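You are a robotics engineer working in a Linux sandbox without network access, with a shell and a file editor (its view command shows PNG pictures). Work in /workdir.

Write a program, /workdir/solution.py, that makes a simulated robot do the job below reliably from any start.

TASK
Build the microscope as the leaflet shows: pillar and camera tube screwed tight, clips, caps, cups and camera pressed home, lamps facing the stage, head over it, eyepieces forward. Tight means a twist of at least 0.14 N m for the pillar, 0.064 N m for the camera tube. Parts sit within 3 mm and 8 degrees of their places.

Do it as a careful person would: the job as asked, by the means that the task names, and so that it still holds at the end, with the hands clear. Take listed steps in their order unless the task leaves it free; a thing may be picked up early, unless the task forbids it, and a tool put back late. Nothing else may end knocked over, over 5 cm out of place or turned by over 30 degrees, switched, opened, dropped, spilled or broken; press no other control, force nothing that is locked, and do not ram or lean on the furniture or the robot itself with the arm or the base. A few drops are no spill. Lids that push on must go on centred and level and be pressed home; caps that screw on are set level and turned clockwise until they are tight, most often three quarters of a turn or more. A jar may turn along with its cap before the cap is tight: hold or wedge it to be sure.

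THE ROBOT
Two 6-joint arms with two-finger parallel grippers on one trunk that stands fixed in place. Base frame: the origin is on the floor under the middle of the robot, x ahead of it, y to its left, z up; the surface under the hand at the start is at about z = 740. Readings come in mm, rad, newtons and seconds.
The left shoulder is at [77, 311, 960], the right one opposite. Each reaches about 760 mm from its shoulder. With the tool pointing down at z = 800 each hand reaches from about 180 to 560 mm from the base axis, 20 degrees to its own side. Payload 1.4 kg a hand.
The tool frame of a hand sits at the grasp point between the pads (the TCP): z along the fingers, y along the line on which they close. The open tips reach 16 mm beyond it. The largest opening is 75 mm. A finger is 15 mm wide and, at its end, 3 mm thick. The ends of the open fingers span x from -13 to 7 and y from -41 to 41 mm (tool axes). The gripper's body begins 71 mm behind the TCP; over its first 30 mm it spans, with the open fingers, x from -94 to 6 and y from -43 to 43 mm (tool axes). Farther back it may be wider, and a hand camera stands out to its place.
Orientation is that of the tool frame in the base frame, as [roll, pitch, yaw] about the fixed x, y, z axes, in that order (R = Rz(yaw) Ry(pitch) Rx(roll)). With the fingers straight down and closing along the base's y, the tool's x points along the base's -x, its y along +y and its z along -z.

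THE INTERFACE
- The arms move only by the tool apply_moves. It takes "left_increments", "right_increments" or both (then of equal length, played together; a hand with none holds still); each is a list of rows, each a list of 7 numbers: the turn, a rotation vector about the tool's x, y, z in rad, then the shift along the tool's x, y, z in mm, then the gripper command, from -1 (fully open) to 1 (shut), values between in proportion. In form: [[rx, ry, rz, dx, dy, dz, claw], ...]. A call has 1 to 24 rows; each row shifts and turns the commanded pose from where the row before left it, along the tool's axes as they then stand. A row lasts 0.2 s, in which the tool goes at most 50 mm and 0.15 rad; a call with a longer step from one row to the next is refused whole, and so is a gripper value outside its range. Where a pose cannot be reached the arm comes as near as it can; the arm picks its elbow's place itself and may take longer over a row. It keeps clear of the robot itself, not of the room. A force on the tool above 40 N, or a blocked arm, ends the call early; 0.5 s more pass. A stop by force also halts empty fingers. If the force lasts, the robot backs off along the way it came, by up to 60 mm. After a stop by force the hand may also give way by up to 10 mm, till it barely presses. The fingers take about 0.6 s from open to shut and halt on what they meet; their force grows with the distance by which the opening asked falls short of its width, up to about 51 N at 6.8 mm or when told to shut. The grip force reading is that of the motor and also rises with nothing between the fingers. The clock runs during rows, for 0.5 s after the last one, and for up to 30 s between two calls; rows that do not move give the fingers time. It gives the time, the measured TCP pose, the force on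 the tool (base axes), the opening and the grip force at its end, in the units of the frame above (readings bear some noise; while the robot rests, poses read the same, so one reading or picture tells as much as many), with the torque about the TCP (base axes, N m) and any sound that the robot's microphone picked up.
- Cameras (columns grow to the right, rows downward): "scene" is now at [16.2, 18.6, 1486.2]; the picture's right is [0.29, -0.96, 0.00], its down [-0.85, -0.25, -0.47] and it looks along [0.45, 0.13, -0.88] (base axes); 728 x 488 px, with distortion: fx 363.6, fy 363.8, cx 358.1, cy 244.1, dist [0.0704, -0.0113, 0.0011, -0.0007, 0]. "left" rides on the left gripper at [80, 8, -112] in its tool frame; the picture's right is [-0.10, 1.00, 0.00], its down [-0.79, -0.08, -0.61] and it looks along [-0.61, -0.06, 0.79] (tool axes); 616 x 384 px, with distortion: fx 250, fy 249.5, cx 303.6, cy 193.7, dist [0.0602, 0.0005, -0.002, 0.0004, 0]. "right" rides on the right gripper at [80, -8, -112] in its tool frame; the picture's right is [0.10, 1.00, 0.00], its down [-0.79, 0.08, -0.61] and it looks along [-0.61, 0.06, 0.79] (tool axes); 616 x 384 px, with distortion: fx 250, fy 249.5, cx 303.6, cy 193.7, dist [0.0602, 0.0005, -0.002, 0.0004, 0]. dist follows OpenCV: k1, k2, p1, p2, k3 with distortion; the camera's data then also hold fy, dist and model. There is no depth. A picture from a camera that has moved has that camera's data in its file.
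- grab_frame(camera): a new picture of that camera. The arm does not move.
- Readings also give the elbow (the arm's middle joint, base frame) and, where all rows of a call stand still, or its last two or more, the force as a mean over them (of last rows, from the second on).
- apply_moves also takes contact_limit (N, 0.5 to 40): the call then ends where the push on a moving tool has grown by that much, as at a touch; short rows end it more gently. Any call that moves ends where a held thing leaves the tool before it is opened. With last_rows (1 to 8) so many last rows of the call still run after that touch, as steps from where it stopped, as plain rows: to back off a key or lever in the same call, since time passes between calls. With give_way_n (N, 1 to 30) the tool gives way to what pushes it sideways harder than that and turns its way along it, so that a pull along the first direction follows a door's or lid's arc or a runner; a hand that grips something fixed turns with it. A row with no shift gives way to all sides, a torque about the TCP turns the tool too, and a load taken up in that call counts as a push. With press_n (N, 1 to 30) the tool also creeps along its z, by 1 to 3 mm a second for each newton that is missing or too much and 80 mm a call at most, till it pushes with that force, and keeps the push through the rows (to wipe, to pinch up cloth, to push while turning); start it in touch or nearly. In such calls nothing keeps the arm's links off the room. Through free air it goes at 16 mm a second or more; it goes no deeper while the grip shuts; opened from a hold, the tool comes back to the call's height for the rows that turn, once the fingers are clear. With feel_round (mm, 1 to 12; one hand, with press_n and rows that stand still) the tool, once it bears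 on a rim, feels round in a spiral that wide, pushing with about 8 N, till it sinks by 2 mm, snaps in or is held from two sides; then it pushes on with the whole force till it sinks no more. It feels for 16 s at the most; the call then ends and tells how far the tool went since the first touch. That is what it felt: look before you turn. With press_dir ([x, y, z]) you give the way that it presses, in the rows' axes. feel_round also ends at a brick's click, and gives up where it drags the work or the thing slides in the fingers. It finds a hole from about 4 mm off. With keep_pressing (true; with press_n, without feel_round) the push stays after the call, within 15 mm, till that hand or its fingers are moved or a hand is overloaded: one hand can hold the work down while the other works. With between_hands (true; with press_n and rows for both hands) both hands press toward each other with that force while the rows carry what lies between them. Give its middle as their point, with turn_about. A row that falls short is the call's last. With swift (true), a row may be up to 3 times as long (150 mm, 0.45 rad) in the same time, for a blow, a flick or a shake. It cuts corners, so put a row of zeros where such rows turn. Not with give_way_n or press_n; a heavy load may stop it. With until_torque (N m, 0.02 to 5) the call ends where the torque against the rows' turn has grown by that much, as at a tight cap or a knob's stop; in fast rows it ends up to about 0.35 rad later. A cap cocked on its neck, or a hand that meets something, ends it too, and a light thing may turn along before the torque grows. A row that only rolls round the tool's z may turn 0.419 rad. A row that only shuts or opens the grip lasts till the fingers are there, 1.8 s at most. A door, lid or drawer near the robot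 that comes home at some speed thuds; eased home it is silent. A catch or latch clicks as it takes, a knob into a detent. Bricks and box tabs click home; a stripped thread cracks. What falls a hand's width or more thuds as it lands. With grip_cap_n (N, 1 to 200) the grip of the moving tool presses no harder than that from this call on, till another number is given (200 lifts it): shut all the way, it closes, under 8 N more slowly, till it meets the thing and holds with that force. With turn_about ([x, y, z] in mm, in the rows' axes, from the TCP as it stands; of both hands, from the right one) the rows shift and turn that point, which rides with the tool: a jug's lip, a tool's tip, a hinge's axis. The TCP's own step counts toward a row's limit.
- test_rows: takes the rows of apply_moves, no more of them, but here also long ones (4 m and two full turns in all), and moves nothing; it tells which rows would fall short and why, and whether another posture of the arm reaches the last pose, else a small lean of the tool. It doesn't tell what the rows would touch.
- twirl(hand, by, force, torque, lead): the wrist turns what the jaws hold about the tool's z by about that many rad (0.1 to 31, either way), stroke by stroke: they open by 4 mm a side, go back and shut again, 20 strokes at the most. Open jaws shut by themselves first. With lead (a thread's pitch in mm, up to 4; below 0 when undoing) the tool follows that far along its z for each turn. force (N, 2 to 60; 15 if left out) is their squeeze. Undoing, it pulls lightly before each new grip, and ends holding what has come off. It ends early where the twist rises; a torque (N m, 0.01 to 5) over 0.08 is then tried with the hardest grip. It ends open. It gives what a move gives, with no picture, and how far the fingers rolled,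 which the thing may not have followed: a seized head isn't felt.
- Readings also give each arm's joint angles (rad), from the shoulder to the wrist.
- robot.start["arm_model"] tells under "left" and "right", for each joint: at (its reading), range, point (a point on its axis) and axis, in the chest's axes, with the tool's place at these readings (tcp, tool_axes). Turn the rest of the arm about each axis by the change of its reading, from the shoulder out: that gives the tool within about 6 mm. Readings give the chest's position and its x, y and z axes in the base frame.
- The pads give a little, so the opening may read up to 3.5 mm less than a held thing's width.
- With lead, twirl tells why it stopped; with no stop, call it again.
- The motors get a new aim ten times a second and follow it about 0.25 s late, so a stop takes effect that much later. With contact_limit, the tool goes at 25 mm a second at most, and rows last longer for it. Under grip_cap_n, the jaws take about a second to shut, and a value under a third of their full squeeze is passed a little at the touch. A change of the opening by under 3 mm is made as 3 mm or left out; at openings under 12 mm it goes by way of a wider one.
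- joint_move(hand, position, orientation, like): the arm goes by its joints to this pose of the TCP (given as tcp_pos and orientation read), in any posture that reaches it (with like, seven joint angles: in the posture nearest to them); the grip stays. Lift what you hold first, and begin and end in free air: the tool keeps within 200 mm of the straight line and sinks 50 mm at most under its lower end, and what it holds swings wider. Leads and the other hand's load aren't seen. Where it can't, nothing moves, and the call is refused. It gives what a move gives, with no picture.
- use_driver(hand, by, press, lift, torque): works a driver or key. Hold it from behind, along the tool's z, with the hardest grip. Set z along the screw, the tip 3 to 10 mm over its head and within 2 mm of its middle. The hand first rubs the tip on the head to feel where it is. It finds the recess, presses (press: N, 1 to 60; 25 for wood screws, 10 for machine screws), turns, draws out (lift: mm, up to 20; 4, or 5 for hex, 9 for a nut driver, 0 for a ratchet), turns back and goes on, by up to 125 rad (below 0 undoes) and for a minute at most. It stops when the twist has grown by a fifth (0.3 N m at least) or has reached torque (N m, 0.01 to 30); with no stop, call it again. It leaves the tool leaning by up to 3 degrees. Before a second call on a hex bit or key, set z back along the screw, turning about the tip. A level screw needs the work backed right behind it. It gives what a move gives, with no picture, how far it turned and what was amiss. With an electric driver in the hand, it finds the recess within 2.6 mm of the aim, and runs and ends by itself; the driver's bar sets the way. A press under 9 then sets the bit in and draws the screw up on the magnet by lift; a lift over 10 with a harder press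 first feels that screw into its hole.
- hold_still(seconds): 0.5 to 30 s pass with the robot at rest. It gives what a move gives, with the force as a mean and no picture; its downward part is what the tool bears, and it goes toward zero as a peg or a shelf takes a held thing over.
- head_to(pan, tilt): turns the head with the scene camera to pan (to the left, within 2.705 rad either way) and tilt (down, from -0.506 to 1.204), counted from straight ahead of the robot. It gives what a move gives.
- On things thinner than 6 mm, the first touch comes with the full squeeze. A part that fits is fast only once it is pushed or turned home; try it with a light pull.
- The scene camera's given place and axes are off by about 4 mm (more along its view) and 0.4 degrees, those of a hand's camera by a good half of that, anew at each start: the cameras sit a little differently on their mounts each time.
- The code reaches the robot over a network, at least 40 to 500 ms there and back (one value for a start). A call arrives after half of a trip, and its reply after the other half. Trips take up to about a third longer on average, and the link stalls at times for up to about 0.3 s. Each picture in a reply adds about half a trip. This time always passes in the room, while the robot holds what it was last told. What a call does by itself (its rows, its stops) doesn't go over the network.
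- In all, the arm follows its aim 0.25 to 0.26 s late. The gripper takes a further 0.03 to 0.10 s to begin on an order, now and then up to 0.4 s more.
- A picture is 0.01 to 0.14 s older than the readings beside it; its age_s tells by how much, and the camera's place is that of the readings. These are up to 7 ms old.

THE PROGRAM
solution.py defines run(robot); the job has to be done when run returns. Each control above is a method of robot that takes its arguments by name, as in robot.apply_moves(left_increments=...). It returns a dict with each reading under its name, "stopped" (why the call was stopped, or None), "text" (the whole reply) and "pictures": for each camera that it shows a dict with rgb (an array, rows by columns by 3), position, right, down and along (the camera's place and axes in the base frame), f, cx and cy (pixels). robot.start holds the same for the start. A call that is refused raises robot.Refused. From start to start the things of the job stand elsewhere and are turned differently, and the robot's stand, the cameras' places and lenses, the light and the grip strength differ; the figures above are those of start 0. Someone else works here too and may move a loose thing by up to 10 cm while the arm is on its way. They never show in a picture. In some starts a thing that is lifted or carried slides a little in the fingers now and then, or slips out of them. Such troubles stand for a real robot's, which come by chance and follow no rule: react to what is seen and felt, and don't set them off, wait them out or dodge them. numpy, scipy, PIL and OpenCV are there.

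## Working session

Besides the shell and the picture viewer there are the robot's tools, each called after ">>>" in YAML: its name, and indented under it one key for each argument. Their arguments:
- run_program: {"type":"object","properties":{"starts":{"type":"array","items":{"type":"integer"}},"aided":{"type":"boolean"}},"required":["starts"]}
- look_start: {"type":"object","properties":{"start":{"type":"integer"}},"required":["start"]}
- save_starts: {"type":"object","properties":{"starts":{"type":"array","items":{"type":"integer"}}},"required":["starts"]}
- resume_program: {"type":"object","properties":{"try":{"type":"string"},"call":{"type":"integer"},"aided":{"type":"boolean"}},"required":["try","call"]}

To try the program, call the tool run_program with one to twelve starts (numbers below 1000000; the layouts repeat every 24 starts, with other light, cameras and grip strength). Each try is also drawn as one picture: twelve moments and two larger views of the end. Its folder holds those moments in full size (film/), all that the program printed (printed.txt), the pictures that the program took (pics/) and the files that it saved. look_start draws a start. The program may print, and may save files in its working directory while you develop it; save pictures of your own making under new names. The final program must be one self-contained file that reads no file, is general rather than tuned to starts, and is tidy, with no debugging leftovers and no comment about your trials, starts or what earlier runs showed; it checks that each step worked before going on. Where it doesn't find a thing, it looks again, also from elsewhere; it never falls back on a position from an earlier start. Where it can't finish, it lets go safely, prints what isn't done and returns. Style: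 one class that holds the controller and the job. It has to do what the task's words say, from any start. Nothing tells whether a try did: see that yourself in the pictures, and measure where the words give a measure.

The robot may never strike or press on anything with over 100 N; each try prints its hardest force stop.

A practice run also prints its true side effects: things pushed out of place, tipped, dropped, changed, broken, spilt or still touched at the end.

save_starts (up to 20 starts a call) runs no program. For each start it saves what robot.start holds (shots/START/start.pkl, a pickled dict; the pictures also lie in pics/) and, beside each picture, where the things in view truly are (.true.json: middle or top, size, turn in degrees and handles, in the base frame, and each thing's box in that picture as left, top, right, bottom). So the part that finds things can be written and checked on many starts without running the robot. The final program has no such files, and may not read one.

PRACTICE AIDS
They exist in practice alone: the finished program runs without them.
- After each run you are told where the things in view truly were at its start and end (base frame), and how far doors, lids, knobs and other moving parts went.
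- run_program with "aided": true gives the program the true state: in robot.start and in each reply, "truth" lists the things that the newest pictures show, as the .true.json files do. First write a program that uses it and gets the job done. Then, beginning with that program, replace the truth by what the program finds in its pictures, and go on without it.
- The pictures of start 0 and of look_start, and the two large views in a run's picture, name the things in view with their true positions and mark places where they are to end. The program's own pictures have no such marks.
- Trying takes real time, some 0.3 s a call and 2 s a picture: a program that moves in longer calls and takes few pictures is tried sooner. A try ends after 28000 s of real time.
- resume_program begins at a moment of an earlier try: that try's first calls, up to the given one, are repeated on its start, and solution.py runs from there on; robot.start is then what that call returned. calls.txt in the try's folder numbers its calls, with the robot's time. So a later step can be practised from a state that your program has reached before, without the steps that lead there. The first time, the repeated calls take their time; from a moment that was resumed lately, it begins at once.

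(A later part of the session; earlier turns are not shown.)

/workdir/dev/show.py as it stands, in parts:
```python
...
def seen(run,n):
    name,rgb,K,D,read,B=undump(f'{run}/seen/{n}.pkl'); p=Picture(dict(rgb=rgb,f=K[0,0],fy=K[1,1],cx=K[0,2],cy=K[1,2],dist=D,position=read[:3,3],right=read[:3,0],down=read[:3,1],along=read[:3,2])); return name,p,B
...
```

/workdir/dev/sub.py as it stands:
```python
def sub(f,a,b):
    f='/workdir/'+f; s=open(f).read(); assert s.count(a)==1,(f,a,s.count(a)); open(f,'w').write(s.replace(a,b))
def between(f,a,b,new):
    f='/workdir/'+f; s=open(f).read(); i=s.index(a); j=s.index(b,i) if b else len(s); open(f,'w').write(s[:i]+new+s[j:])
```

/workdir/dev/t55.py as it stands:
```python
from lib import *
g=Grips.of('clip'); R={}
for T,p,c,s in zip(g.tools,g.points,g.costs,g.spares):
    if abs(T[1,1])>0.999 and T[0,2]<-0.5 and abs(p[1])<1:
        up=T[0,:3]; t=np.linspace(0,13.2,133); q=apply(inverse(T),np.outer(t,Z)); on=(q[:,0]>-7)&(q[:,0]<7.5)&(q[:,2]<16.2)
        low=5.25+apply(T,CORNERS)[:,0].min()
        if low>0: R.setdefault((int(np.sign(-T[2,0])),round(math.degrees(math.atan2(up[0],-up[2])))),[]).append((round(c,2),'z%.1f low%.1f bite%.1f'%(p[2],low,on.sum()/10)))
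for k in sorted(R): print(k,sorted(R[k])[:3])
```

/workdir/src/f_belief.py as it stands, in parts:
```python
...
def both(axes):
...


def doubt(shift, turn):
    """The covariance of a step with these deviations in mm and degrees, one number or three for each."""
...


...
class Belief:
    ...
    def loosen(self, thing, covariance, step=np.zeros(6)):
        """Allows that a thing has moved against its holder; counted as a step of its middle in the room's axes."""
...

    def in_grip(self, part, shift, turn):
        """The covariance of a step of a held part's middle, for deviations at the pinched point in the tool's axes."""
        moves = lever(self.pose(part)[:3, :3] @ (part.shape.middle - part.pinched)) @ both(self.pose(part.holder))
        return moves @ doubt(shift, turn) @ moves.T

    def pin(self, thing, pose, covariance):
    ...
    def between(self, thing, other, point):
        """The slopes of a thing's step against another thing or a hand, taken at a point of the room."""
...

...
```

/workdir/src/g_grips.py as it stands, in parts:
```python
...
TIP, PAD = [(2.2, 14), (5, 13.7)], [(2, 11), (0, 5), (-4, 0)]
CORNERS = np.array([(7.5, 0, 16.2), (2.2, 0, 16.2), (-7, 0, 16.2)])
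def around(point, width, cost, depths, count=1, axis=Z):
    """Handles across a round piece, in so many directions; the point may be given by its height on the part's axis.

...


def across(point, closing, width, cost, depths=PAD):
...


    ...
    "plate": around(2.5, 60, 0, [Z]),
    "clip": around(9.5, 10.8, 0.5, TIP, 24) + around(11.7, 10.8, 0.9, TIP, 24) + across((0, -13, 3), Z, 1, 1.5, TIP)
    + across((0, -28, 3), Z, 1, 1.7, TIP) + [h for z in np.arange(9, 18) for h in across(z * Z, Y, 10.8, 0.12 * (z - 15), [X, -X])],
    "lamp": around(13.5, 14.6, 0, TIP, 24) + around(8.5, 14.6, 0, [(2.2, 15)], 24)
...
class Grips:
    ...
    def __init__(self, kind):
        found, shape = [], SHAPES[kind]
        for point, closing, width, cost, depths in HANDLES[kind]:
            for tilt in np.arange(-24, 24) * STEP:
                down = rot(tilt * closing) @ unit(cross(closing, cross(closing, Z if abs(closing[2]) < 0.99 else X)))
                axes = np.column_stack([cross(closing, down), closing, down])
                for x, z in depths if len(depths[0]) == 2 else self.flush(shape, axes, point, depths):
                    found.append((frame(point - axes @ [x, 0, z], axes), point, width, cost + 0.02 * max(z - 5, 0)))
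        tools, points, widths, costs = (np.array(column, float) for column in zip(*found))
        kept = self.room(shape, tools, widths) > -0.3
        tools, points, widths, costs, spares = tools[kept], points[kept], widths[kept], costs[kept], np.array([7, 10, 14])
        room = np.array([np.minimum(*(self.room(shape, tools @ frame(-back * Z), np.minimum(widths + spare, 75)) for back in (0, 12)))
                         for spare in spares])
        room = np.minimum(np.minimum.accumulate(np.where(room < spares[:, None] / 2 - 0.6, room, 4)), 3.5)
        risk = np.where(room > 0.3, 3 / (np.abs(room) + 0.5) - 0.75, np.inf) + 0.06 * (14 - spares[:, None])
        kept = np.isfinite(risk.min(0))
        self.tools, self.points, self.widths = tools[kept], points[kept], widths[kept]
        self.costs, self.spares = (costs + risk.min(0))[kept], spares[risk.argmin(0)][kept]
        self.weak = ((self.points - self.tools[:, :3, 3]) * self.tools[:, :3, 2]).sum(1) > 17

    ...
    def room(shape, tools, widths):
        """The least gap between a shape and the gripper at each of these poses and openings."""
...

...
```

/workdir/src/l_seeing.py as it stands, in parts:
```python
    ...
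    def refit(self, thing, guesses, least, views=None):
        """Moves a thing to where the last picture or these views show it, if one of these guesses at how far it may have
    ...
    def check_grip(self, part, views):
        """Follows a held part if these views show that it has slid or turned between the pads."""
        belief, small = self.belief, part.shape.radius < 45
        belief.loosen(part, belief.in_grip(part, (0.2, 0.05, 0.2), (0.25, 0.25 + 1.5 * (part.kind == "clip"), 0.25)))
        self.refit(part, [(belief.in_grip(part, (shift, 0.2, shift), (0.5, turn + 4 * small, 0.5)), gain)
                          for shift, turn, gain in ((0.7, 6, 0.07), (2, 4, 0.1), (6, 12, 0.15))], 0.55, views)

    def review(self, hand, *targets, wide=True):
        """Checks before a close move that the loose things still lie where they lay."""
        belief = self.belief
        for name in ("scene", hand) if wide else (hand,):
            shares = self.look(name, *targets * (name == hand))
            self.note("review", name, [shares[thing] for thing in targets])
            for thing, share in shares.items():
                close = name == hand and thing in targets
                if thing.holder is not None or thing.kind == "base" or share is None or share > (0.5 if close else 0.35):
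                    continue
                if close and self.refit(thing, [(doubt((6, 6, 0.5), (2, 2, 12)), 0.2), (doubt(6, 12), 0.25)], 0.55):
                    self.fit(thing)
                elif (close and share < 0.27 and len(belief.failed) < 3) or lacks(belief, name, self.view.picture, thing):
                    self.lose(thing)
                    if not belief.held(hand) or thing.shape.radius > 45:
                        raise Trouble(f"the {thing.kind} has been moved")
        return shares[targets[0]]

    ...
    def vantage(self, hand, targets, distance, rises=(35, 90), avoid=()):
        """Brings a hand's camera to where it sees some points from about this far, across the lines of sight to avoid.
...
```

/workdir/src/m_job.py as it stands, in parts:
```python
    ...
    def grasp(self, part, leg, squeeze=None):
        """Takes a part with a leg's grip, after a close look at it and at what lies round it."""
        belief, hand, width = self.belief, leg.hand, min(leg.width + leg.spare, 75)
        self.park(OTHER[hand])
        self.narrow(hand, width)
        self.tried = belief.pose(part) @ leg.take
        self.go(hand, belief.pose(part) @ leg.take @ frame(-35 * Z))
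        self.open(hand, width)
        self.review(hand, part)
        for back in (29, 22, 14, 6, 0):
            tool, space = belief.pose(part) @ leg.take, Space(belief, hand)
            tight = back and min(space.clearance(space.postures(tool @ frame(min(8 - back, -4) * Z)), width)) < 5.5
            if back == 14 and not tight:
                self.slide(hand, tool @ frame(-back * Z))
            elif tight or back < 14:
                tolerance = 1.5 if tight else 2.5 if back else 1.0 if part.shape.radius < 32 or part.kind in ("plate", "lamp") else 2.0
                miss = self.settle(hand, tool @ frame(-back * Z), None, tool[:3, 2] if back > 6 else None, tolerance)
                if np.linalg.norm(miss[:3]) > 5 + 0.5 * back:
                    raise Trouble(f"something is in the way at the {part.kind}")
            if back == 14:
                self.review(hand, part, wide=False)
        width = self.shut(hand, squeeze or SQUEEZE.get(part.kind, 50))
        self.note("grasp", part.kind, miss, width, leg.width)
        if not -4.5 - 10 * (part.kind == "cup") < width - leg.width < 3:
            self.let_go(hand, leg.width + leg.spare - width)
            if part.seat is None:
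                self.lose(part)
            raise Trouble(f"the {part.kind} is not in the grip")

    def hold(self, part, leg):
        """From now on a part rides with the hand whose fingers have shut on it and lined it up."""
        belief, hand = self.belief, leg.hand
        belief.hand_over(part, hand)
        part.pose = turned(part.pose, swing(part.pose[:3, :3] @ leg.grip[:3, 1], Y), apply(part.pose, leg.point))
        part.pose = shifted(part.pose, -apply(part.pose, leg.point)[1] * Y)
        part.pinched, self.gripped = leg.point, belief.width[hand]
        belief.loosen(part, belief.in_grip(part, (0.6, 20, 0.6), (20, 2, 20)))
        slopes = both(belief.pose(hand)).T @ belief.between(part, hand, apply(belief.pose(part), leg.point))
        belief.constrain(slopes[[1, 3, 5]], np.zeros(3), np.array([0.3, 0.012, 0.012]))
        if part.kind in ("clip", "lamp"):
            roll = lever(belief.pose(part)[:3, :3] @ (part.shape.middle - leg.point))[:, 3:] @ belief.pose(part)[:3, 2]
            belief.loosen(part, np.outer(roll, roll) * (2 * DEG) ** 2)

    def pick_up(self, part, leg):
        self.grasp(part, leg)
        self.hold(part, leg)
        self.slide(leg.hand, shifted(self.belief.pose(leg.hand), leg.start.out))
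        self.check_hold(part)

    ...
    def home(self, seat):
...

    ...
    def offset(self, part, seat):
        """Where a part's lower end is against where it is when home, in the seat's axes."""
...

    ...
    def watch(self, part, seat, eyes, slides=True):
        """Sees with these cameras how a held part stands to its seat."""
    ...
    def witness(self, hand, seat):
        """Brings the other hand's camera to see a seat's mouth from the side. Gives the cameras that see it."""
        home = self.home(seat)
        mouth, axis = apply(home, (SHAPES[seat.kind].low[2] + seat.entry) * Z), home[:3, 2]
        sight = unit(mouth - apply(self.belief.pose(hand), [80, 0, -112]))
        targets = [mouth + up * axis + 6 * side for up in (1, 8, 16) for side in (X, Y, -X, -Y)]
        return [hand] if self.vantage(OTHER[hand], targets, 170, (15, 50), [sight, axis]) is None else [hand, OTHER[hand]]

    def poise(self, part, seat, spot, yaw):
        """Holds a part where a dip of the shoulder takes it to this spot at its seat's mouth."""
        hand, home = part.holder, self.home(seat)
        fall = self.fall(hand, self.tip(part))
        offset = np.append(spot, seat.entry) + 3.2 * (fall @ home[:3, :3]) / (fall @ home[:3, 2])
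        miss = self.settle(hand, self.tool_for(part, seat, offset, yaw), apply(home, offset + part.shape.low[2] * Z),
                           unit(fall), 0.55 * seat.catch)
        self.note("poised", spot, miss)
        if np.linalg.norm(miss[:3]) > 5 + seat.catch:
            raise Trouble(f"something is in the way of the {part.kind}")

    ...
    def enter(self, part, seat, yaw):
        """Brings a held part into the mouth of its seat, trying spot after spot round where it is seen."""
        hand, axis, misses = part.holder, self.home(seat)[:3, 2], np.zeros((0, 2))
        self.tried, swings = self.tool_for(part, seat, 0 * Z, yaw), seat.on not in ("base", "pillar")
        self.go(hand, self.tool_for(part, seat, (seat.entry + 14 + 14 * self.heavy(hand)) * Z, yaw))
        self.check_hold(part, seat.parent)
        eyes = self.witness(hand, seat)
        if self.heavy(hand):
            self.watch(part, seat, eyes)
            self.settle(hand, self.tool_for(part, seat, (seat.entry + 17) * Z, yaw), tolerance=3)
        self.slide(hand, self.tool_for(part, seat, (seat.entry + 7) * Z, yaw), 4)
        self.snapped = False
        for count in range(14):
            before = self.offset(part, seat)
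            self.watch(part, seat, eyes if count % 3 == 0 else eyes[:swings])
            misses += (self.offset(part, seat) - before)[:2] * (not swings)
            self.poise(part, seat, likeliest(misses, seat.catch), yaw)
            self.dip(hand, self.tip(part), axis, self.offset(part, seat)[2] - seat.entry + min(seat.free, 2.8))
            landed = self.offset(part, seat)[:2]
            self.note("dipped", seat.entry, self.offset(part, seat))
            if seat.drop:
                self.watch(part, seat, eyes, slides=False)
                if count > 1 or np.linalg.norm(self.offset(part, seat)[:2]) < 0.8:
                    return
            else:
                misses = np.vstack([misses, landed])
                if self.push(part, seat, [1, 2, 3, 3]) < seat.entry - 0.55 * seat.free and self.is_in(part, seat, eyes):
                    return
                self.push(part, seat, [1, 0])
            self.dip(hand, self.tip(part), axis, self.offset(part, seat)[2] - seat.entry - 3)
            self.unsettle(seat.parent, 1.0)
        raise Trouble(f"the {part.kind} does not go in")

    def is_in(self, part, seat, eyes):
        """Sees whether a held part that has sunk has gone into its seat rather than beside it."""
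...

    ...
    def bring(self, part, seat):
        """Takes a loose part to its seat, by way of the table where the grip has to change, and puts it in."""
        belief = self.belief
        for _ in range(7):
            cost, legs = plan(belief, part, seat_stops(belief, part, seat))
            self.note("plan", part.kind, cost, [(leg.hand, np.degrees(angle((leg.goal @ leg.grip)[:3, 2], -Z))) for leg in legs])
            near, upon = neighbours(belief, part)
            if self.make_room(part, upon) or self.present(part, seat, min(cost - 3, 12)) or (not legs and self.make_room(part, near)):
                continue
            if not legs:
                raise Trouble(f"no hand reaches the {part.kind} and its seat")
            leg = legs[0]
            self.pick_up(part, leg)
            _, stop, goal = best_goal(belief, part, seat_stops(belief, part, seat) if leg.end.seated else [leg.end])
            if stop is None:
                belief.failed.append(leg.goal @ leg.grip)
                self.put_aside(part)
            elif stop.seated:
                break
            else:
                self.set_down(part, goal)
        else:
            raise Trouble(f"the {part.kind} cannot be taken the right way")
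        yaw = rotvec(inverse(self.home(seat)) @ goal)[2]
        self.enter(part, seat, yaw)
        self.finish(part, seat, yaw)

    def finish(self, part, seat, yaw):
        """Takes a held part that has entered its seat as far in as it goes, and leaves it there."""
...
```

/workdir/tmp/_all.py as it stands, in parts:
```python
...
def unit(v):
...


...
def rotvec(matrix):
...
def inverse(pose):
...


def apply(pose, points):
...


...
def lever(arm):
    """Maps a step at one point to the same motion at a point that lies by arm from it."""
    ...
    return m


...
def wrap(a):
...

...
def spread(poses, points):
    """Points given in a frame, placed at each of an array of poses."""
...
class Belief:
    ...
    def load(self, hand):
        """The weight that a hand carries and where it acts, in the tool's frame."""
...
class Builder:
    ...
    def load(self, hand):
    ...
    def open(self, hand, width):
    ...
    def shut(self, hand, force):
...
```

```bash
cd /workdir/dev; python - <<'EOF'
from sub import *
sub('src/g_grips.py','''around(9.5, 10.8, 0.5, TIP, 24) + around(11.7, 10.8, 0.9, TIP, 24) + across((0, -13, 3), Z, 1, 1.5, TIP)
    + across((0, -28, 3), Z, 1, 1.7, TIP) + [h for z in np.arange(9, 18) for h in across(z * Z, Y, 10.8, 0.12 * (z - 15), [X, -X])],''','''around(9.5, 10.8, 0, TIP, 24) + around(11.7, 10.8, 0, TIP, 24) + across((0, -13, 3), Z, 1, 1, TIP)
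    + across((0, -28, 3), Z, 1, 1.2, TIP) + [h for z in range(9, 18) for h in across(z * Z, Y, 10.8, -0.8, [X, -X])],''')
sub('src/g_grips.py','''        kept = self.room(shape, tools, widths) > -0.3
''','''        if kind == "clip":
            post = spread(np.linalg.inv(tools), np.outer(np.arange(0.1, 13.2, 0.2), Z))
            bite = 0.2 * ((np.abs(post[..., 0]) < 7.2) & (post[..., 2] < 16.2)).sum(1)
            costs += 0.8 * np.maximum(5.5 - bite, 0) * (widths > 5)
        kept = self.room(shape, tools, widths) > -0.3
''')
sub('src/m_job.py','''        width = self.shut(hand, squeeze or SQUEEZE.get(part.kind, 50))
''','''        corners = apply(belief.pose(hand), CORNERS)
        if part.kind == "clip" and apply(tool, CORNERS)[:, 2].min() < TABLE + 2:
            self.dip(hand, corners[corners[:, 2].argmin()], Z, max(corners[:, 2].min() - TABLE + 0.5, 0.1))
        width = self.shut(hand, squeeze or SQUEEZE.get(part.kind, 50))
''')
# roll in the grip
sub('src/f_belief.py','''    def in_grip(self, part, shift, turn):
        """The covariance of a step of a held part's middle, for deviations at the pinched point in the tool's axes."""
        moves = lever(self.pose(part)[:3, :3] @ (part.shape.middle - part.pinched)) @ both(self.pose(part.holder))
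        return moves @ doubt(shift, turn) @ moves.T
''','''    def in_grip(self, part, shift, turn, roll=0):
        """The covariance of a step of a held part's middle, for deviations at the pinched point in the tool's axes.

        A part that is held by a thin round stem may also roll about it."""
        pose, on_stem = self.pose(part), part.kind in ("clip", "lamp") and np.hypot(*part.pinched[:2]) < 1
        moves = lever(pose[:3, :3] @ (part.shape.middle - part.pinched))
        slides, rolls = moves @ both(self.pose(part.holder)), moves[:, 3:] @ pose[:3, 2] * roll * DEG * on_stem
        return slides @ doubt(shift, turn) @ slides.T + np.outer(rolls, rolls)
''')
between('src/m_job.py','''        if part.kind in ("clip", "lamp"):
            roll =''','''    def pick_up''','''        belief.loosen(part, belief.in_grip(part, 0, 0, 5))

''')
between('src/l_seeing.py','''        belief.loosen(part, belief.in_grip(part, (0.2, 0.05, 0.2)''','''    def review''','''        belief.loosen(part, belief.in_grip(part, (0.2, 0.05, 0.2), (0.25, 0.25 + 1.5 * (part.kind == "clip"), 0.25), 1))
        self.refit(part, [(belief.in_grip(part, (shift, 0.2, shift), (0.5, turn + 4 * small, 0.5), roll), gain)
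                          for shift, turn, roll, gain in ((0.7, 6, 12, 0.07), (2, 4, 4, 0.1), (6, 12, 12, 0.15))], 0.55, views)

''')
between('src/m_job.py','''        sight = unit(mouth - apply(self.belief.pose(hand), [80, 0, -112]))''','''    def poise''','''        sight = unit(mouth - apply(self.belief.pose(hand), [80, 0, -112]))
        avoid = [sight, axis] + [unit(sight - sight @ axis * axis)] * (seat.kind in ("clip", "lamp"))
        targets = [mouth + up * axis + 6 * side for up in (1, 8, 16) for side in (X, Y, -X, -Y)]
        return [hand] if self.vantage(OTHER[hand], targets, 120 + 20 * min(seat.catch, 3) + 20, (15, 50), avoid) is None else [hand, OTHER[hand]]

''')
sub('src/m_job.py','120 + 20 * min(seat.catch, 3) + 20','160')
EOF
python t55.py | sed 's/np.float64//g' | grep -E "^\(1, [345]|^\(-1, -|^\(1, 0"; python t52.py clip | tail -32
```

```text
(-1, -53) [((0.58), 'z12.0 low0.8 bite4.7'), ((0.66), 'z11.0 low0.8 bite5.7'), ((1.02), 'z13.0 low0.8 bite3.7')]
(-1, -45) [((0.76), 'z13.0 low0.8 bite4.7'), ((1.14), 'z12.0 low0.8 bite5.7'), ((1.43), 'z14.0 low0.8 bite3.7')]
(-1, -38) [((2.22), 'z16.0 low0.8 bite3.0'), ((2.48), 'z17.0 low0.8 bite2.0'), ((2.65), 'z15.0 low0.8 bite4.0')]
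(-1, -30) [((1.72), 'z17.0 low0.8 bite4.0')]
(1, 0) [((-0.58), 'z12.0 low0.8 bite6.5'), ((-0.43), 'z13.0 low0.8 bite5.5'), ((-0.26), 'z11.0 low0.8 bite7.5')]
(1, 30) [((1.72), 'z17.0 low0.8 bite4.0')]
(1, 38) [((2.22), 'z16.0 low0.8 bite3.0'), ((2.48), 'z17.0 low0.8 bite2.0'), ((2.65), 'z15.0 low0.8 bite4.0')]
(1, 45) [((1.47), 'z13.0 low0.8 bite4.7'), ((1.49), 'z12.0 low0.8 bite5.7'), ((1.57), 'z11.0 low0.8 bite6.7')]
(1, 53) [((0.07), 'z11.0 low0.8 bite5.7'), ((0.57), 'z12.0 low0.8 bite4.7'), ((1.06), 'z10.0 low0.8 bite6.7')]
start23 363 err 6.7>1.9 tilt 0>2 true 1 [np.float64(0.7), np.float64(0.67)] ['MOVED 0.35>0.45', 'MOVED 0.56>0.61']
start23 373 err 7.7>1.8 tilt 1>3 true 1 [np.float64(0.64), np.float64(0.67)] ['MOVED 0.26>0.48']
start23 379 err 13.8>13.9 tilt 2>2 true 2 [np.float64(0.56), np.float64(0.26)] []
start23 386 err 14.2>14.2 tilt 1>1 true 3 [None, np.float64(0.36)] []
start23 403 err 14.1>14.1 tilt 1>1 true 1 [None, np.float64(0.36)] []
start23 417 err 13.1>13.1 tilt 1>1 true 0 [None, np.float64(0.32)] []
start23 423 err 13.2>13.2 tilt 2>2 true 2 [np.float64(0.23), np.float64(0.14)] []
start23 441 err 13.3>13.3 tilt 0>0 true 1 [None, np.float64(0.3)] []
start23 463 err 13.9>17.8 tilt 1>34 true 2 [None, np.float64(0.61)] ['MOVED 0.22>0.51']
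start23 484 err 13.8>13.8 tilt 1>1 true 2 [None, np.float64(0.23)] []
start23 490 err 12.5>10.2 tilt 2>5 true 3 [np.float64(0.58), np.float64(0.59)] ['MOVED 0.09>0.43']
start23 508 err 12.9>12.9 tilt 1>1 true 3 [None, np.float64(0.32)] []
start23 519 err 13.4>13.4 tilt 1>1 true 5 [None, np.float64(0.27)] []
start23 541 err 12.7>12.7 tilt 1>1 true 6 [None, np.float64(0.35)] []
start23 545 err 12.1>12.1 tilt 2>2 true 6 [np.float64(0.3), np.float64(0.12)] []
start23 560 err 12.6>12.6 tilt 1>1 true 7 [None, np.float64(0.38)] []
start23 581 err 12.7>12.7 tilt 1>1 true 8 [None, np.float64(0.34)] []
_start4 512 err 6.9>6.9 tilt 3>6 true 8 [None, np.float64(0.78)] []
_start4 548 err 7.1>7.0 tilt 1>1 true 5 [np.float64(0.81), np.float64(0.77)] []
_start4 556 err 8.0>8.4 tilt 0>1 true 4 [np.float64(0.72), np.float64(0.63)] []
_start5 292 err 3.7>8.5 tilt 0>4 true 1 [None, np.float64(0.65)] ['MOVED 0.29>0.50']
_start5 329 err 3.4>9.9 tilt 1>5 true 0 [None, np.float64(0.68)] ['MOVED 0.31>0.52']
_start5 374 err 4.0>1.4 tilt 1>8 true 2 [None, np.float64(0.63)] ['MOVED 0.38>0.53']
_start5 404 err 3.3>3.0 tilt 1>5 true 4 [np.float64(0.77), np.float64(0.8)] ['MOVED 0.31>0.73']
_start9 306 err 0.7>0.8 tilt 0>2 true 7 [np.float64(0.47), np.float64(0.63)] []
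_start9 366 err 0.8>0.6 tilt 1>2 true 9 [np.float64(0.64), np.float64(0.62)] []
_start9 423 err 1.2>1.0 tilt 0>5 true 14 [np.float64(0.59), np.float64(0.65)] []
_start9 458 err 0.9>1.1 tilt 2>4 true 14 [np.float64(0.41), np.float64(0.56)] []
_start9 482 err 1.0>0.9 tilt 2>3 true 14 [np.float64(0.46), np.float64(0.54)] []
_start9 489 err 1.4>1.3 tilt 2>4 true 14 [np.float64(0.41), np.float64(0.58)] []
_start9 631 err 1.0>1.4 tilt 1>2 true 4 [np.float64(0.06), np.float64(0.52)] []
79 [1.56 1.43 2.23 1.99] [4.35 4.29 3.37 3.37]
```

```bash
cd /workdir/dev; python - <<'EOF'
from sub import *
sub('src/m_job.py','''        """Brings a held part into the mouth of its seat, trying spot after spot round where it is seen."""''','''        """Brings a held part into the mouth of its seat, trying spot after spot round where it is seen. Gives its yaw."""''')
sub('src/m_job.py','''        for count in range(14):
            before = self.offset(part, seat)
            self.watch(part, seat, eyes if count % 3 == 0 else eyes[:swings])
''','''        for count in range(9):
            before = self.offset(part, seat)
            self.watch(part, seat, eyes if count % 2 == 0 or part.kind == "clip" else eyes[:swings])
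            if part.kind in SWIVELS and abs(wrap(self.yaw(part, seat) - yaw)) > 12 * DEG:
                yaw = self.yaw(part, seat)
''')
sub('src/m_job.py','''np.linalg.norm(self.offset(part, seat)[:2]) < 0.8:
                    return
''','''np.linalg.norm(self.offset(part, seat)[:2]) < 0.8:
                    return yaw
''')
sub('src/m_job.py','''and self.is_in(part, seat, eyes):
                    return
''','''and self.is_in(part, seat, eyes):
                    return yaw
''')
sub('src/m_job.py','''        yaw = rotvec(inverse(self.home(seat)) @ goal)[2]
        self.enter(part, seat, yaw)
        self.finish(part, seat, yaw)
''','''        self.finish(part, seat, self.enter(part, seat, rotvec(inverse(self.home(seat)) @ goal)[2]))
''')
EOF
awk '$1>=325 && $1<=386' ../runs/035_start15/log.txt | cut -c1-170 | grep -v -E "poised|dipped|find " | head -30; S=300 C=4 python show.py 035_start15 '335:clip!' '340:clip!' '339:clip!' ; sed -n 1,60p ../src/i_finder.py
```

```text
329 grasp clip [0.9 -1.0 -2.7|-0.6 -0.3 0.0] 9.00 10.80
331 MOVED clip 0.10 0.77 43.71 [-4.2 5.5 -1.4|3.5 0.2 4.4]
331 review right (0.80) ~[-3.5 -1.  -1.3] t96/92 y-22.0 z767.0
331 held 0.80 9.00
335 review right (0.61 0.85) ~[-1.4 -0.1 -0.1] t4/4 y-92.0 z787.0
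335 held 0.61 9.00
340 watch ((0.65 0.64) (0.55 0.85)) [ 2.  -0.8 11.8] ~[-0.7 -0.7 -0.5] t4/8 y-93.0 z777.0
358 TROUBLE the right arm stopped: stopped in row 3 (right hand): the held thing left the tool; the commanded pose is now the measured one
365 SEARCH False (clip)
384 SEARCHED (clip LOST) MB 277
384 == SAVED search clock 753 cpu 87 real 882
384 SEARCH True (clip)
# ---------------------------------------------------------------- finding things

# For each material, against the mat: mean and deviation of the logs of brightness, redness and blueness.
TINTS = np.array([[(-0.05, 0, 0), (0.22, 0.025, 0.025)], [(0.25, 0.27, 0.09), (0.33, 0.035, 0.035)],
                  [(-1.08, 0.2, 0.12), (0.35, 0.08, 0.06)], [(-0.05, 0.2, 0.09), (0.45, 0.08, 0.05)],
                  [(-0.55, -0.23, 0.68), (0.35, 0.15, 0.17)], [(-0.5, 0.24, 0.17), (0.2, 0.025, 0.022)],
                  [(0.54, 0.28, 0), (0.2, 0.04, 0.05)]], np.float32)
MAINLY = {"base": [WHITE], "wide tray": [TRAY], "small tray": [TRAY], "head": [WHITE, BLACK], "arm": [WHITE], "pillar": [METAL],
          "camera": [BLUE], "filter": [BLUE], "lamp": [BLACK, METAL], "eyepiece": [BLACK, METAL], "tube": [BLACK, METAL],
          "clip": [METAL]}
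HOMES = {"plate": ("wide tray", (0, 0, 14)), "filter": ("wide tray", (-80, 0, 14)), "pillar": ("small tray", (0, 0, 4.5))}
LEVELS = (0, 4.5, 14, DECK)
CELLS = {"base": 7, "wide tray": 6, "small tray": 6, "head": 6, "arm": 5, "lamp": 3, "clip": 2.5}
LIES = {"head": [unit([way * x, y, z]) for x, y, z in ((0.95, -0.3, 0.11), (0.63, 0.5, 0.6), (0.44, -0.86, 0.26)) for way in (1, -1)]
        + [unit([0, -0.35, -0.94]), unit([0, 0.5, -0.87]), -Y],
        "arm": [X, -X, -Z, unit([0.92, -0.11, 0.37]), unit([-0.92, -0.11, 0.37])], "pillar": [X], "sleeve": [X], "camera": [-Z],
        "cap": [X], "tube": [-Z], "eyepiece": [-Z], "clip": [-Z]}


def tints(colours, green):
    return np.log((colours + 6) / (np.float32(green) + 6)) @ np.array([[0, 1, 0], [1, -1, -1], [0, 0, 1]], np.float32)


def likeness(tint, mean, scatter):
    """How well tints go with a material, in eighths of a log."""
    return (8 * np.log(np.exp(-0.5 * np.minimum(((tint - mean) / scatter) ** 2 @ np.ones(3, np.float32), 40)) / np.prod(scatter, -1) + 5)).astype(np.int8)


def greenish(colours):
    return (colours[..., 1] > 1.17 * colours[..., 0]) & (colours[..., 1] > 1.05 * colours[..., 2])


def find_mat(picture, camera):
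    """The mat's near right and far left corners, and whether it ends within the picture."""
    _, labels, sizes, _ = cv2.connectedComponentsWithStats(greenish(picture.smooth).astype(np.uint8))
    pixels = np.argwhere(labels == 1 + sizes[1:, 4].argmax())[::3, ::-1]
    rays = picture.rays(pixels) @ camera[:3, :3].T
    places = camera[:2, 3] + rays[:, :2] * (TABLE - camera[2, 3]) / rays[:, 2:]
    return np.percentile(places, [0.2, 99.8], axis=0), picture.contains(pixels, 2).all()


def find_leaflet(picture, camera, mat):
    """The leaflet's pose, by where its white rim borders on the mat."""
    green = greenish(picture.smooth)
    white = (picture.smooth.min(2) > np.median(picture.smooth[green, 1])) & ~green
    guesses = np.mgrid[mat[1, 0] - 290:mat[1, 0] - 160:4, mat[:, 1].mean() - 200:mat[:, 1].mean() + 200:6, -9:9.1:1.5].reshape(3, -1).T
    poses, merit = frames(np.column_stack([guesses[:, :2], 0 * guesses[:, 0] + TABLE]), spin(2, guesses[:, 2] * DEG)), 0
    for inward in (4, 9, -4, -9):
        rim = [(0, y, inward) for y in range(-210, 211, 30)] + [(0, way * (218 - inward), z) for z in range(10, 121, 22) for way in (1, -1)]
        pixels = picture.project(spread(inverse(camera) @ poses, rim @ rot(38 * DEG * Y).T))
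        merit += picture.sample(pixels, (white if inward > 0 else green).astype(np.float32)).mean(1)
    return poses[merit.argmax()]


class View:
    """A picture with the arms as they stood, to be set against what is known."""

    def __init__(self, belief, name, picture):
        self.name, self.picture, self.arms = name, picture, belief.arms()
        green = greenish(picture.smooth[::4, ::4])
```

```bash
cd /workdir/dev; sed -n 60,331p ../src/i_finder.py
```

```text
        green = greenish(picture.smooth[::4, ::4])
        if green.sum() > 150 or name not in belief.greens:
            belief.greens[name] = np.median(picture.smooth[::4, ::4][green], 0) if green.any() else COLOURS[MAT]
        self.green = belief.greens[name]

    def prepare(self, belief):
        """Draws all that is known into the picture, freed of distortion."""
        picture = self.picture
        belief.recall(self.arms)
        self.camera = belief.camera(self.name, picture)[0]
        tint = tints(cv2.undistort(picture.smooth, picture.lens, picture.distortion), self.green)
        self.likes = np.stack([likeness(tint, *material) for material in TINTS])
        pixels = np.mgrid[0.5:picture.width:2, 0.5:picture.height:2].T
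        self.rays = unit(np.dstack([pixels, np.ones(pixels.shape[:2])]) @ np.linalg.inv(picture.lens).T).astype(np.float32)
        rays = self.rays @ self.camera[:3, :3].T
        self.depth = ((TABLE - 2 - self.camera[2, 3]) / np.minimum(rays[..., 2], -1e-3)).astype(np.float32)
        places = self.camera[:2, 3] + rays[..., :2] * self.depth[..., None]
        near, far = places - belief.mat[0], (places - belief.mat[1]).max(-1)
        known = (near[..., 0] > 6) & (near[..., 1] > -120) & (far < 250) & picture.contains(picture.project(self.rays), 3)
        self.material = np.where(known, MAT, NOTHING).astype(np.uint8)
        for shape, pose in belief.scene():
            self.draw(shape, pose)
        tray = cv2.resize((self.material == TRAY).astype(np.float32), tint.shape[1::-1], interpolation=cv2.INTER_NEAREST)
        if tray.sum() > 400:
            lighter = tint[..., 0] - np.median(tint[..., 0][tray > 0])
            lighter -= cv2.blur(tray * np.clip(lighter, -0.25, 0.25), (61, 61)) / (cv2.blur(tray, (61, 61)) + 0.02)
            self.likes[TRAY] = np.maximum(self.likes[TRAY] - 4 * np.minimum(np.maximum(lighter, 0) / 0.08, 4) ** 2, 12)
        for beyond in (far, -near[..., 1]):
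            samples = tint[::2, ::2][(beyond > 12) & (beyond < 80) & (self.material == MAT)]
            zone = cv2.resize((beyond > -10).astype(np.uint8), tint.shape[1::-1], interpolation=cv2.INTER_NEAREST).view(bool)
            likes = likeness(tint[zone], np.median(samples, 0), [0.3, 0.045, 0.05]) if len(samples) > 30 else 50
            self.likes[MAT][zone] = np.maximum(self.likes[MAT][zone], likes)

    def draw(self, shape, pose):
        seen = inverse(pose) @ self.camera
        for rows in np.array_split(np.arange(len(self.rays)), 8):
            depth, material = (v.reshape(len(rows), -1) for v in shape.cast(seen[:3, 3], self.rays[rows].reshape(-1, 3) @ seen[:3, :3].T))
            nearer = (depth < self.depth[rows]) & (self.material[rows] != HAND)
            self.depth[rows] = np.where(nearer, depth, self.depth[rows])
            self.material[rows] = np.where(nearer, material, self.material[rows])

    def gains(self, materials):
        """For each pixel: how much better these materials explain it than what is known, and how deep it is free."""
        size, known = self.likes.shape[:0:-1], np.zeros(self.likes.shape[1:], np.int8)
        rise = cv2.morphologyEx(self.depth * (self.rays @ self.camera[2, :3]), cv2.MORPH_GRADIENT, np.ones((3, 3)))
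        shaded = (self.material == WHITE) & (rise > 2 * self.depth / self.picture.lens[0, 0])
        for material, likes in enumerate(self.likes):
            near = cv2.dilate(((self.material == material) | (shaded & (material == METAL))).astype(np.uint8), np.ones((3, 3)))
            known = np.maximum(known, likes * cv2.resize(near, size, interpolation=cv2.INTER_NEAREST).view(np.int8))
        free = self.depth * self.rays[..., 2] * ~cv2.dilate((self.material >= HAND).astype(np.uint8), np.ones((5, 5))).view(bool)
        seam = cv2.resize(cv2.morphologyEx(self.material, cv2.MORPH_GRADIENT, np.ones((3, 3))), size, interpolation=cv2.INTER_NEAREST)
        gain = np.clip((self.likes[materials].max(0) - known) / np.float32(20), -1, np.where(seam, np.float32(0.2), np.float32(1)))
        return np.dstack([gain, cv2.resize(free, size, interpolation=cv2.INTER_NEAREST)])

    def sight(self, points):
        """For points of the room: where they are for the camera, their pixels, and whether nothing known hides them."""
        inside = apply(inverse(self.camera), points)
        pixels = (inside @ self.picture.lens.T)[:, :2] / np.maximum(inside[:, 2:], 1)
        column, row = np.clip(pixels, 0, [self.picture.width - 1, self.picture.height - 1]).astype(int).T
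        free = self.depth[row // 2, column // 2] > np.linalg.norm(inside, axis=1) - 6
        return inside, (row, column), self.picture.contains(pixels, 8) & free & (inside[:, 2] > 20)

    def sharpness(self, points):
        """Pixels to the millimetre at these points, as a mean; nothing where they are hidden."""
        inside, _, seen = self.sight(points)
        return np.mean(seen * np.minimum(self.picture.lens[0, 0] / np.linalg.norm(inside, axis=1), 1.3))

    def agreement(self, shape, pose):
        """How well the picture has the colours of a shape at a pose, from -1 to 1."""
        inner, eye = shape.middle + 0.92 * (shape.sparse - shape.middle), apply(inverse(pose), self.camera[:3, 3])
        material, (_, pixels, seen) = shape.cast(eye, unit(inner - eye))[1], self.sight(apply(pose, inner))
        seen &= material < len(TINTS)
        likes = self.likes[:, pixels[0][seen], pixels[1][seen]]
        likes[WHITE] = np.maximum(likes[WHITE], likes[METAL] - 15)
        return np.clip((likes[material[seen], np.arange(seen.sum())] - 24) / 11, -1, 1).sum() / (seen.sum() + 5)


class Stencil:
    """One way for a kind of thing to lie: points that it fills, then points on the ground just round it, with weights."""

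    def __init__(self, kind, up, cell, bonus):
        shape, random = SHAPES[kind], np.random.default_rng(0)
        self.pose, self.bonus = resting(kind, up) if kind in HANDLES else frame(TABLE * Z), bonus
        inside = random.uniform(shape.low, shape.high, (12000, 3))
        depth = -shape.distance(inside)
        core, inside = inside[depth.argmax()], inside[(depth > -0.4) & (depth < 1.5 * cell)]
        placed = apply(self.pose, np.vstack([inside[:400], shape.cloud]))[:, :2]
        ground = random.uniform(placed.min(0) - 3 * cell, placed.max(0) + 3 * cell, (900, 2))
        ground = ground[np.abs(cdist(ground, placed).min(1) - 1.9 * cell) < 0.5 * cell]
        ground = apply(inverse(self.pose), np.column_stack([ground, np.full(len(ground), TABLE + 1)]))
        ground = ground[shape.distance(ground) > cell][:50]
        self.points = np.vstack([core, inside[:99], ground])
        self.weights = np.append(np.full(100, 0.01), np.full(len(ground), -0.6 / len(ground)))
        self.pose = shifted(self.pose, -apply(self.pose, core) * [1, 1, 0])

    @classmethod
    @functools.cache
    def of(cls, kind):
        usual = RESTS.get(kind, [Z]) + [Y] * (kind == "head")
        return [cls(kind, up, CELLS.get(kind, 3.5), 0.1 * (i < len(usual))) for i, up in enumerate(usual + LIES.get(kind, []))]


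class Evidence:
    """How much all views speak for one kind of thing at each cell of the room over the mat."""

    def __init__(self, belief, views, kind):
        self.kind, self.cell, shape = kind, CELLS.get(kind, 3.5), SHAPES[kind]
        self.stencils, self.views = Stencil.of(kind), views
        top = max(apply(stencil.pose, stencil.points)[:, 2].max() for stencil in self.stencils) + 30 - TABLE
        self.low = np.append(belief.mat[0] - 30, TABLE)
        size = (np.append(belief.mat[1] - belief.mat[0] + 60, top) / self.cell).astype(int)
        total, weight = np.zeros((2, size[2], size[1], size[0]), np.float32)
        materials = MAINLY.get(kind, [BLACK])
        for view in views:
            gains, lens = view.gains(materials), view.picture.lens
            seen = lens @ (inverse(view.camera) @ frame(self.low, self.cell * np.eye(3)))[:3]
            level = (np.arange(size[1])[:, None] * seen[2, 1] + np.arange(size[0]) * seen[2, 0]).astype(np.float32)
            for k in range(size[2]):
                plane = np.column_stack([seen[:, :2], seen[:, 3] + k * seen[:, 2]])
                layer, depth = cv2.warpPerspective(gains, plane, size[:2], flags=cv2.WARP_INVERSE_MAP), level + np.float32(plane[2, 2])
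                counts = ((depth > 20) & (depth < layer[..., 1] + 3)) * np.float32(lens[0, 0]) / np.maximum(depth, 200)
                total[k] += counts * layer[..., 0]
                weight[k] += counts
        self.volume, self.barred = np.ascontiguousarray((total / (weight + 0.15)).T), np.zeros(size[:2], np.uint8)
        places = self.low + self.cell * np.mgrid[:size[0], :size[1], :1].reshape(3, -1).T
        eye, things = places.mean(0) + 1e5 * Z, belief.scene()[:len(KIT)]
        ground = [1e5 - cast(things, frame(eye), unit(part - eye))[0] for part in np.array_split(places, 16)]
        self.ground = cv2.dilate(np.concatenate(ground).reshape(size[:2]), np.ones((int(1.5 * shape.radius / self.cell) | 1,) * 2))

    def fill(self, stencil, poses):
        """How well a stencil goes with the evidence at each of these poses."""
        cells = (spread(poses, stencil.points) - self.low) / self.cell
        found = map_coordinates(self.volume, np.moveaxis(cells, -1, 0), order=1, mode="nearest")
        return found @ stencil.weights + np.minimum(cells[..., :100, 2].min(-1) * self.cell + 1, 0) / 10

    def guesses(self, count):
        """The stencils and poses, flat on some level, that go best with the evidence and differ from each other."""
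        found, shape, strides = [], SHAPES[self.kind], np.array(self.volume.strides) // 4
        for stencil in self.stencils:
            turns = 1 if self.kind in ROUND and abs(stencil.pose[2, 2]) > 0.7 else int(np.clip(shape.radius * 4 / self.cell, 24, 90))
            for level in LEVELS if self.kind in HANDLES else (0,):
                pose = shifted(stencil.pose, level * Z)
                layer = self.volume[..., round((apply(pose, stencil.points[0])[2] - TABLE) / self.cell)]
                layer = layer + 0.5 * cv2.dilate(np.ascontiguousarray(layer), np.ones((int(2 * shape.radius / self.cell) | 1,) * 2))
                layer = np.where((self.barred == 0) & ((self.ground > level - 1) | (level == 0)), layer, -1).ravel()
                spots = np.argpartition(-layer, 3000)[:3000]
                spots = spots[layer[spots] > 0.25]
                for yaw in np.arange(turns if len(spots) else 0) * 2 * math.pi / turns:
                    there = frame(axes=spin(2, yaw)) @ pose
                    offsets = ((apply(there, stencil.points) - TABLE * Z) / self.cell).round().astype(int) @ strides
                    merit = self.volume.take(spots[:, None] * strides[1] + offsets, mode="clip") @ stencil.weights + stencil.bonus
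                    for i in np.argsort(-merit)[:2 + 300 // turns]:
                        place = self.low[:2] + self.cell * np.array(divmod(spots[i], self.volume.shape[1]))
                        found.append((merit[i], stencil, shifted(there, np.append(place, 0))))
        return self.distinct(found, count)

    def coloured(self, guess):
        """A guess at the head with its merit amended by the colours, since it has much the same outline in many poses."""
        (merit, stencil, pose), shape = guess, SHAPES[self.kind]
        if self.kind == "head":
            sharp = np.array([view.sharpness(apply(pose, shape.sparse[::4])) for view in self.views])
            best = np.argsort(sharp)[-5:]
            merit += 0.8 * (sharp[best] @ [self.views[i].agreement(shape, pose) for i in best] / (sharp[best].sum() + 0.05) - 0.7)
        return merit, stencil, pose

    def bar(self, point):
        """Leaves what lies round a point out of later guesses."""
        cell = ((point - self.low)[1::-1] / self.cell).astype(int).tolist()
        cv2.circle(self.barred, cell, int(0.8 * SHAPES[self.kind].radius / self.cell), 1, -1)

    def distinct(self, guesses, count):
        """The best of these guesses (merit, stencil, pose) that differ from each other."""
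        guesses, shape, chosen = sorted(guesses, key=lambda guess: -guess[0])[:2000], SHAPES[self.kind], []
        marks = np.array([shape.low * Z, shape.high * Z]) if self.kind in ROUND else self.stencils[0].points[:16]
        marks, left = spread(np.array([pose for _, _, pose in guesses]).reshape(-1, 4, 4), marks), np.ones(len(guesses), bool)
        while left.any() and len(chosen) < count:
            chosen.append(guesses[left.argmax()])
            left &= np.linalg.norm(marks - marks[left.argmax()], axis=2).mean(1) > 3 + 0.2 * shape.radius
        return chosen

    def uneven(self, pose):
        """Whether anything lies near enough to a thing at this pose to prop it up."""
        cell = np.clip((apply(pose, SHAPES[self.kind].middle) - self.low)[:2] / self.cell, 0, np.array(self.ground.shape) - 1).astype(int)
        return self.ground[tuple(cell)] > 2

    def climb(self, stencil, pose, free, pace=1.0):
        """The pose near this one that goes best with the evidence; it may tilt and rise only if it is free to."""
        random, shape = np.random.default_rng(0), SHAPES[self.kind]
        scale = pace * self.cell * np.array([1, 1, free, *np.array([1.5 * free, 1.5 * free, 1.5]) / shape.radius])
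        for share in (1, 1, 1, 0.7, 0.5, 0.35):
            steps, middle = random.standard_normal((100, 6)) * scale * share, apply(pose, shape.middle)
            steps[0] = 0
            poses = frames(middle + steps[:, :3], Rotation.from_rotvec(steps[:, 3:]).as_matrix()) @ frame(-middle) @ pose
            fills = self.fill(stencil, poses)
            pose = poses[fills.argmax()]
        return fills.max() + stencil.bonus - 0.1 * free, stencil, pose


def reversed_(tray):
    """A tray's pose with its ends exchanged, which leaves its outline as it is."""
    return tray.pose @ frame(2 * tray.shape.middle * [1, 1, 0], spin(2, math.pi))


def trials(belief, evidence, rounds):
    """The poses that are worth a close fit, each with its merit so far and whether it is free to tilt.

    Each round leaves out the places of those before it."""
    for tray in belief.of(HOMES[evidence.kind][0]) if evidence.kind in HOMES else ():
        for pose in () if tray.lost else (tray.pose, reversed_(tray)):
            fill, _, pose = evidence.climb(evidence.stencils[0], pose @ frame(HOMES[evidence.kind][1]), False, 0.5)
            yield fill + 0.5, pose, False
    for count in [5] + [3] * (rounds - 1):
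        guesses = evidence.distinct(map(evidence.coloured, evidence.guesses(90)), 3 * count + 1)
        for free in (False, True) if evidence.kind in HANDLES else (False,):
            climbed = [evidence.climb(stencil, pose, free) for _, stencil, pose in guesses if not free or evidence.uneven(pose)]
            for fill, stencil, pose in evidence.distinct(map(evidence.coloured, climbed), count - free):
                evidence.bar(apply(pose, stencil.points[0]))
                yield fill, pose, free


def find(belief, views, thing, least):
    """Places a lost thing where the views speak most for it and its edges fit, if that has the least merit asked for."""
    evidence, start, results = Evidence(belief, views, thing.kind), belief.state(), []
    for fill, pose, free in trials(belief, evidence, 1 if least > 1 or thing.shape.radius > 60 else 2 if least > 0.9 else 5):
        if len(results) > 8 and max(result[0] for result in results) > 1.15:
            break
        if any(0.5 * fill + 0.88 < result[0] for result in results):
            continue
        belief.restore(start)
        turn = 1.5 * evidence.cell / thing.shape.radius / DEG
        belief.place(thing, pose, doubt(3, turn + 2) if free else doubt((3, 3, 0.5), (1, 1, turn)) if thing.kind in HANDLES
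                     else doubt((4, 4, 0.05), (0.02, 0.02, turn)))
        sharp = np.array([view.sharpness(apply(pose, evidence.stencils[0].points[:100])) for view in views])
        found = counted = 0
        for i in np.argsort(-sharp)[:6]:
            if sharp[i] > 0.1 and (counted < 1.5 or found > 0.3 * counted):
                belief.recall(views[i].arms)
                share = belief.observe(views[i].name, views[i].picture, thing, least=0.3)
                found, counted = (found + sharp[i] * share, counted + sharp[i]) if share is not None else (found, counted)
        share = found / (counted + 0.05)
        TRACE.append((thing.kind, fill, share, counted, free, share + 0.5 * fill, belief.pose(thing)))
        results.append((share + 0.5 * fill, share, counted, apply(pose, thing.shape.middle), belief.state()))
    results.sort(key=lambda result: -result[0])
    merit, share, counted, _, state = results[0] if results else (0, 0, 0, None, start)
    belief.restore(state if merit > least and share > (0.45 if thing.kind == "clip" else 0.33) else start)
    belief.recall(start[3])
    thing.clues, thing.sure = [result[3] for result in results], merit > 1.1 and counted > 2.2
    for view in () if thing.lost else views:
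        view.draw(thing.shape, thing.pose)
    for tray in belief.of(HOMES[thing.kind][0]) if thing.kind in HOMES and not thing.lost else ():
        if np.linalg.norm(apply(reversed_(tray), HOMES[thing.kind][1]) - thing.pose[:3, 3]) < 20:
            belief.place(tray, reversed_(tray), doubt((2, 2, 0.05), (0.02, 0.02, 0.7)))
    return merit


def lacks(belief, name, picture, thing):
    """Whether a picture has the colours of what lies behind a thing rather than the thing's own."""
    scene, camera, index = belief.scene(), belief.camera(name, picture)[0], belief.things.index(thing)
    inside = apply(inverse(camera) @ scene[index][1], Stencil.of(thing.kind)[0].points[:100])
    pixels, (_, material, owner) = picture.project(inside), cast(scene, camera, unit(inside))
    behind = cast(scene[:index] + scene[index + 1:], camera, unit(inside))[1]
    seen = (owner == index) & picture.contains(pixels, 3) & (inside[:, 2] > 20) & (behind < HAND) & (behind != material)
    if seen.sum() < 30:
        return False
    tint = tints(picture.sample(pixels[None, seen])[0], belief.greens[name])
    own, other = (likeness(tint, *TINTS[which[seen]].swapaxes(0, 1)) for which in (material, behind))
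    return np.mean(other > own + 8) > 0.6


TRACE = []
```

```bash
cd /workdir/dev; python - <<'EOF'
from show import *
np.set_printoptions(precision=0,suppress=True)
for s,ns in (('15',(340,384,500,814,1800)),('9',(658,670,680,709,1500))):
    run='/workdir/runs/035_start'+s; T=pickle.load(open(run+'/truth.pkl','rb')); last=None
    for n in sorted(T):
        if n<ns[0]: continue
        c=sorted((tuple(x['centre']),x['tilt'],x['yaw']) for x in T[n] if 'clip' in x['name'])
        for x in c:
            if last is None: last=set()
            k=tuple(np.round(np.array(x[0])/6))
            if k not in last: last.add(k); print(s,n,x)
    print([x['centre'] for x in T[min(T,key=lambda n:abs(n-ns[0]))] if 'base' in x['name']])
EOF
awk '$1>=658 && $1<=712' ../runs/035_start9/log.txt | cut -c1-170 | grep -v -E "poised|dipped" | head -24; awk '$1>=358 && $1<=450' ../runs/035_start15/log.txt | cut -c1-170 | head
```

```text
15 340 ((513.0, 109.0, 777.0), 8, -93.0)
15 340 ((516.0, 149.0, 765.0), 0, -70.0)
15 366 ((511.0, 122.0, 768.0), 90, -177.0)
[[520.0, 133.0, 760.0]]
9 658 ((456.0, 111.0, 765.0), 0, -88.0)
9 658 ((660.0, 492.0, 745.0), 90, 62.0)
9 685 ((677.0, 488.0, 747.0), 162, -10.0)
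[[464.0, 89.0, 760.0]]
658 confirm clip 0.74 [-0.4  0.1 -0.2] tilt 1.15 yaw -1.80 ~[-0.4  0.5 -0.7] t1/0 y-88.0 z765.0
658 == DONE clip 
658 == SAVED clip clock 1156 cpu 149 real 1392
658 plan clip 15.47 ((left 37.57) (right 60.02))
662 review scene (0.73)
663 review left (0.65) ~[ 2.8  3.4 -1.8] t91/90 y62.0 z745.0
665 review left (0.27) ~[ 2.8  3.4 -1.8] t91/90 y62.0 z745.0
665 MOVED clip 0.27 0.56 27.61 [5.0 0.1 0.6|0.0 -0.4 3.1]
677 TROUBLE something is in the way at the clip
681 plan clip 17.45 ((left 35.05) (left 60.00))
685 review scene (None)
686 review left (0.18) ~[-9.3  7.5 -3.1] t91/162 y-10.0 z747.0
686 TROUBLE the clip has been moved
688 SEARCH False (clip)
701 find clip 1.15 1.35 True True
709 find clip 1.15 1.36 True True
709 SEARCHED () MB 731
709 == SAVED search clock 1280 cpu 177 real 1521
709 plan clip inf ()
709 TROUBLE no hand reaches the clip and its seat
709 plan clip inf ()
709 TROUBLE no hand reaches the clip and its seat
709 plan clip inf ()
709 TROUBLE no hand reaches the clip and its seat
358 TROUBLE the right arm stopped: stopped in row 3 (right hand): the held thing left the tool; the commanded pose is now the measured one
365 SEARCH False (clip)
377 find clip 1.15 0.98 False False
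377 find clip 0.95 0.98 True False
384 find clip 1.15 0.57 False False
384 find clip 0.95 0.57 False False
384 find clip 0.75 0.57 False False
384 SEARCHED (clip LOST) MB 277
384 == SAVED search clock 753 cpu 87 real 882
384 SEARCH True (clip)
```

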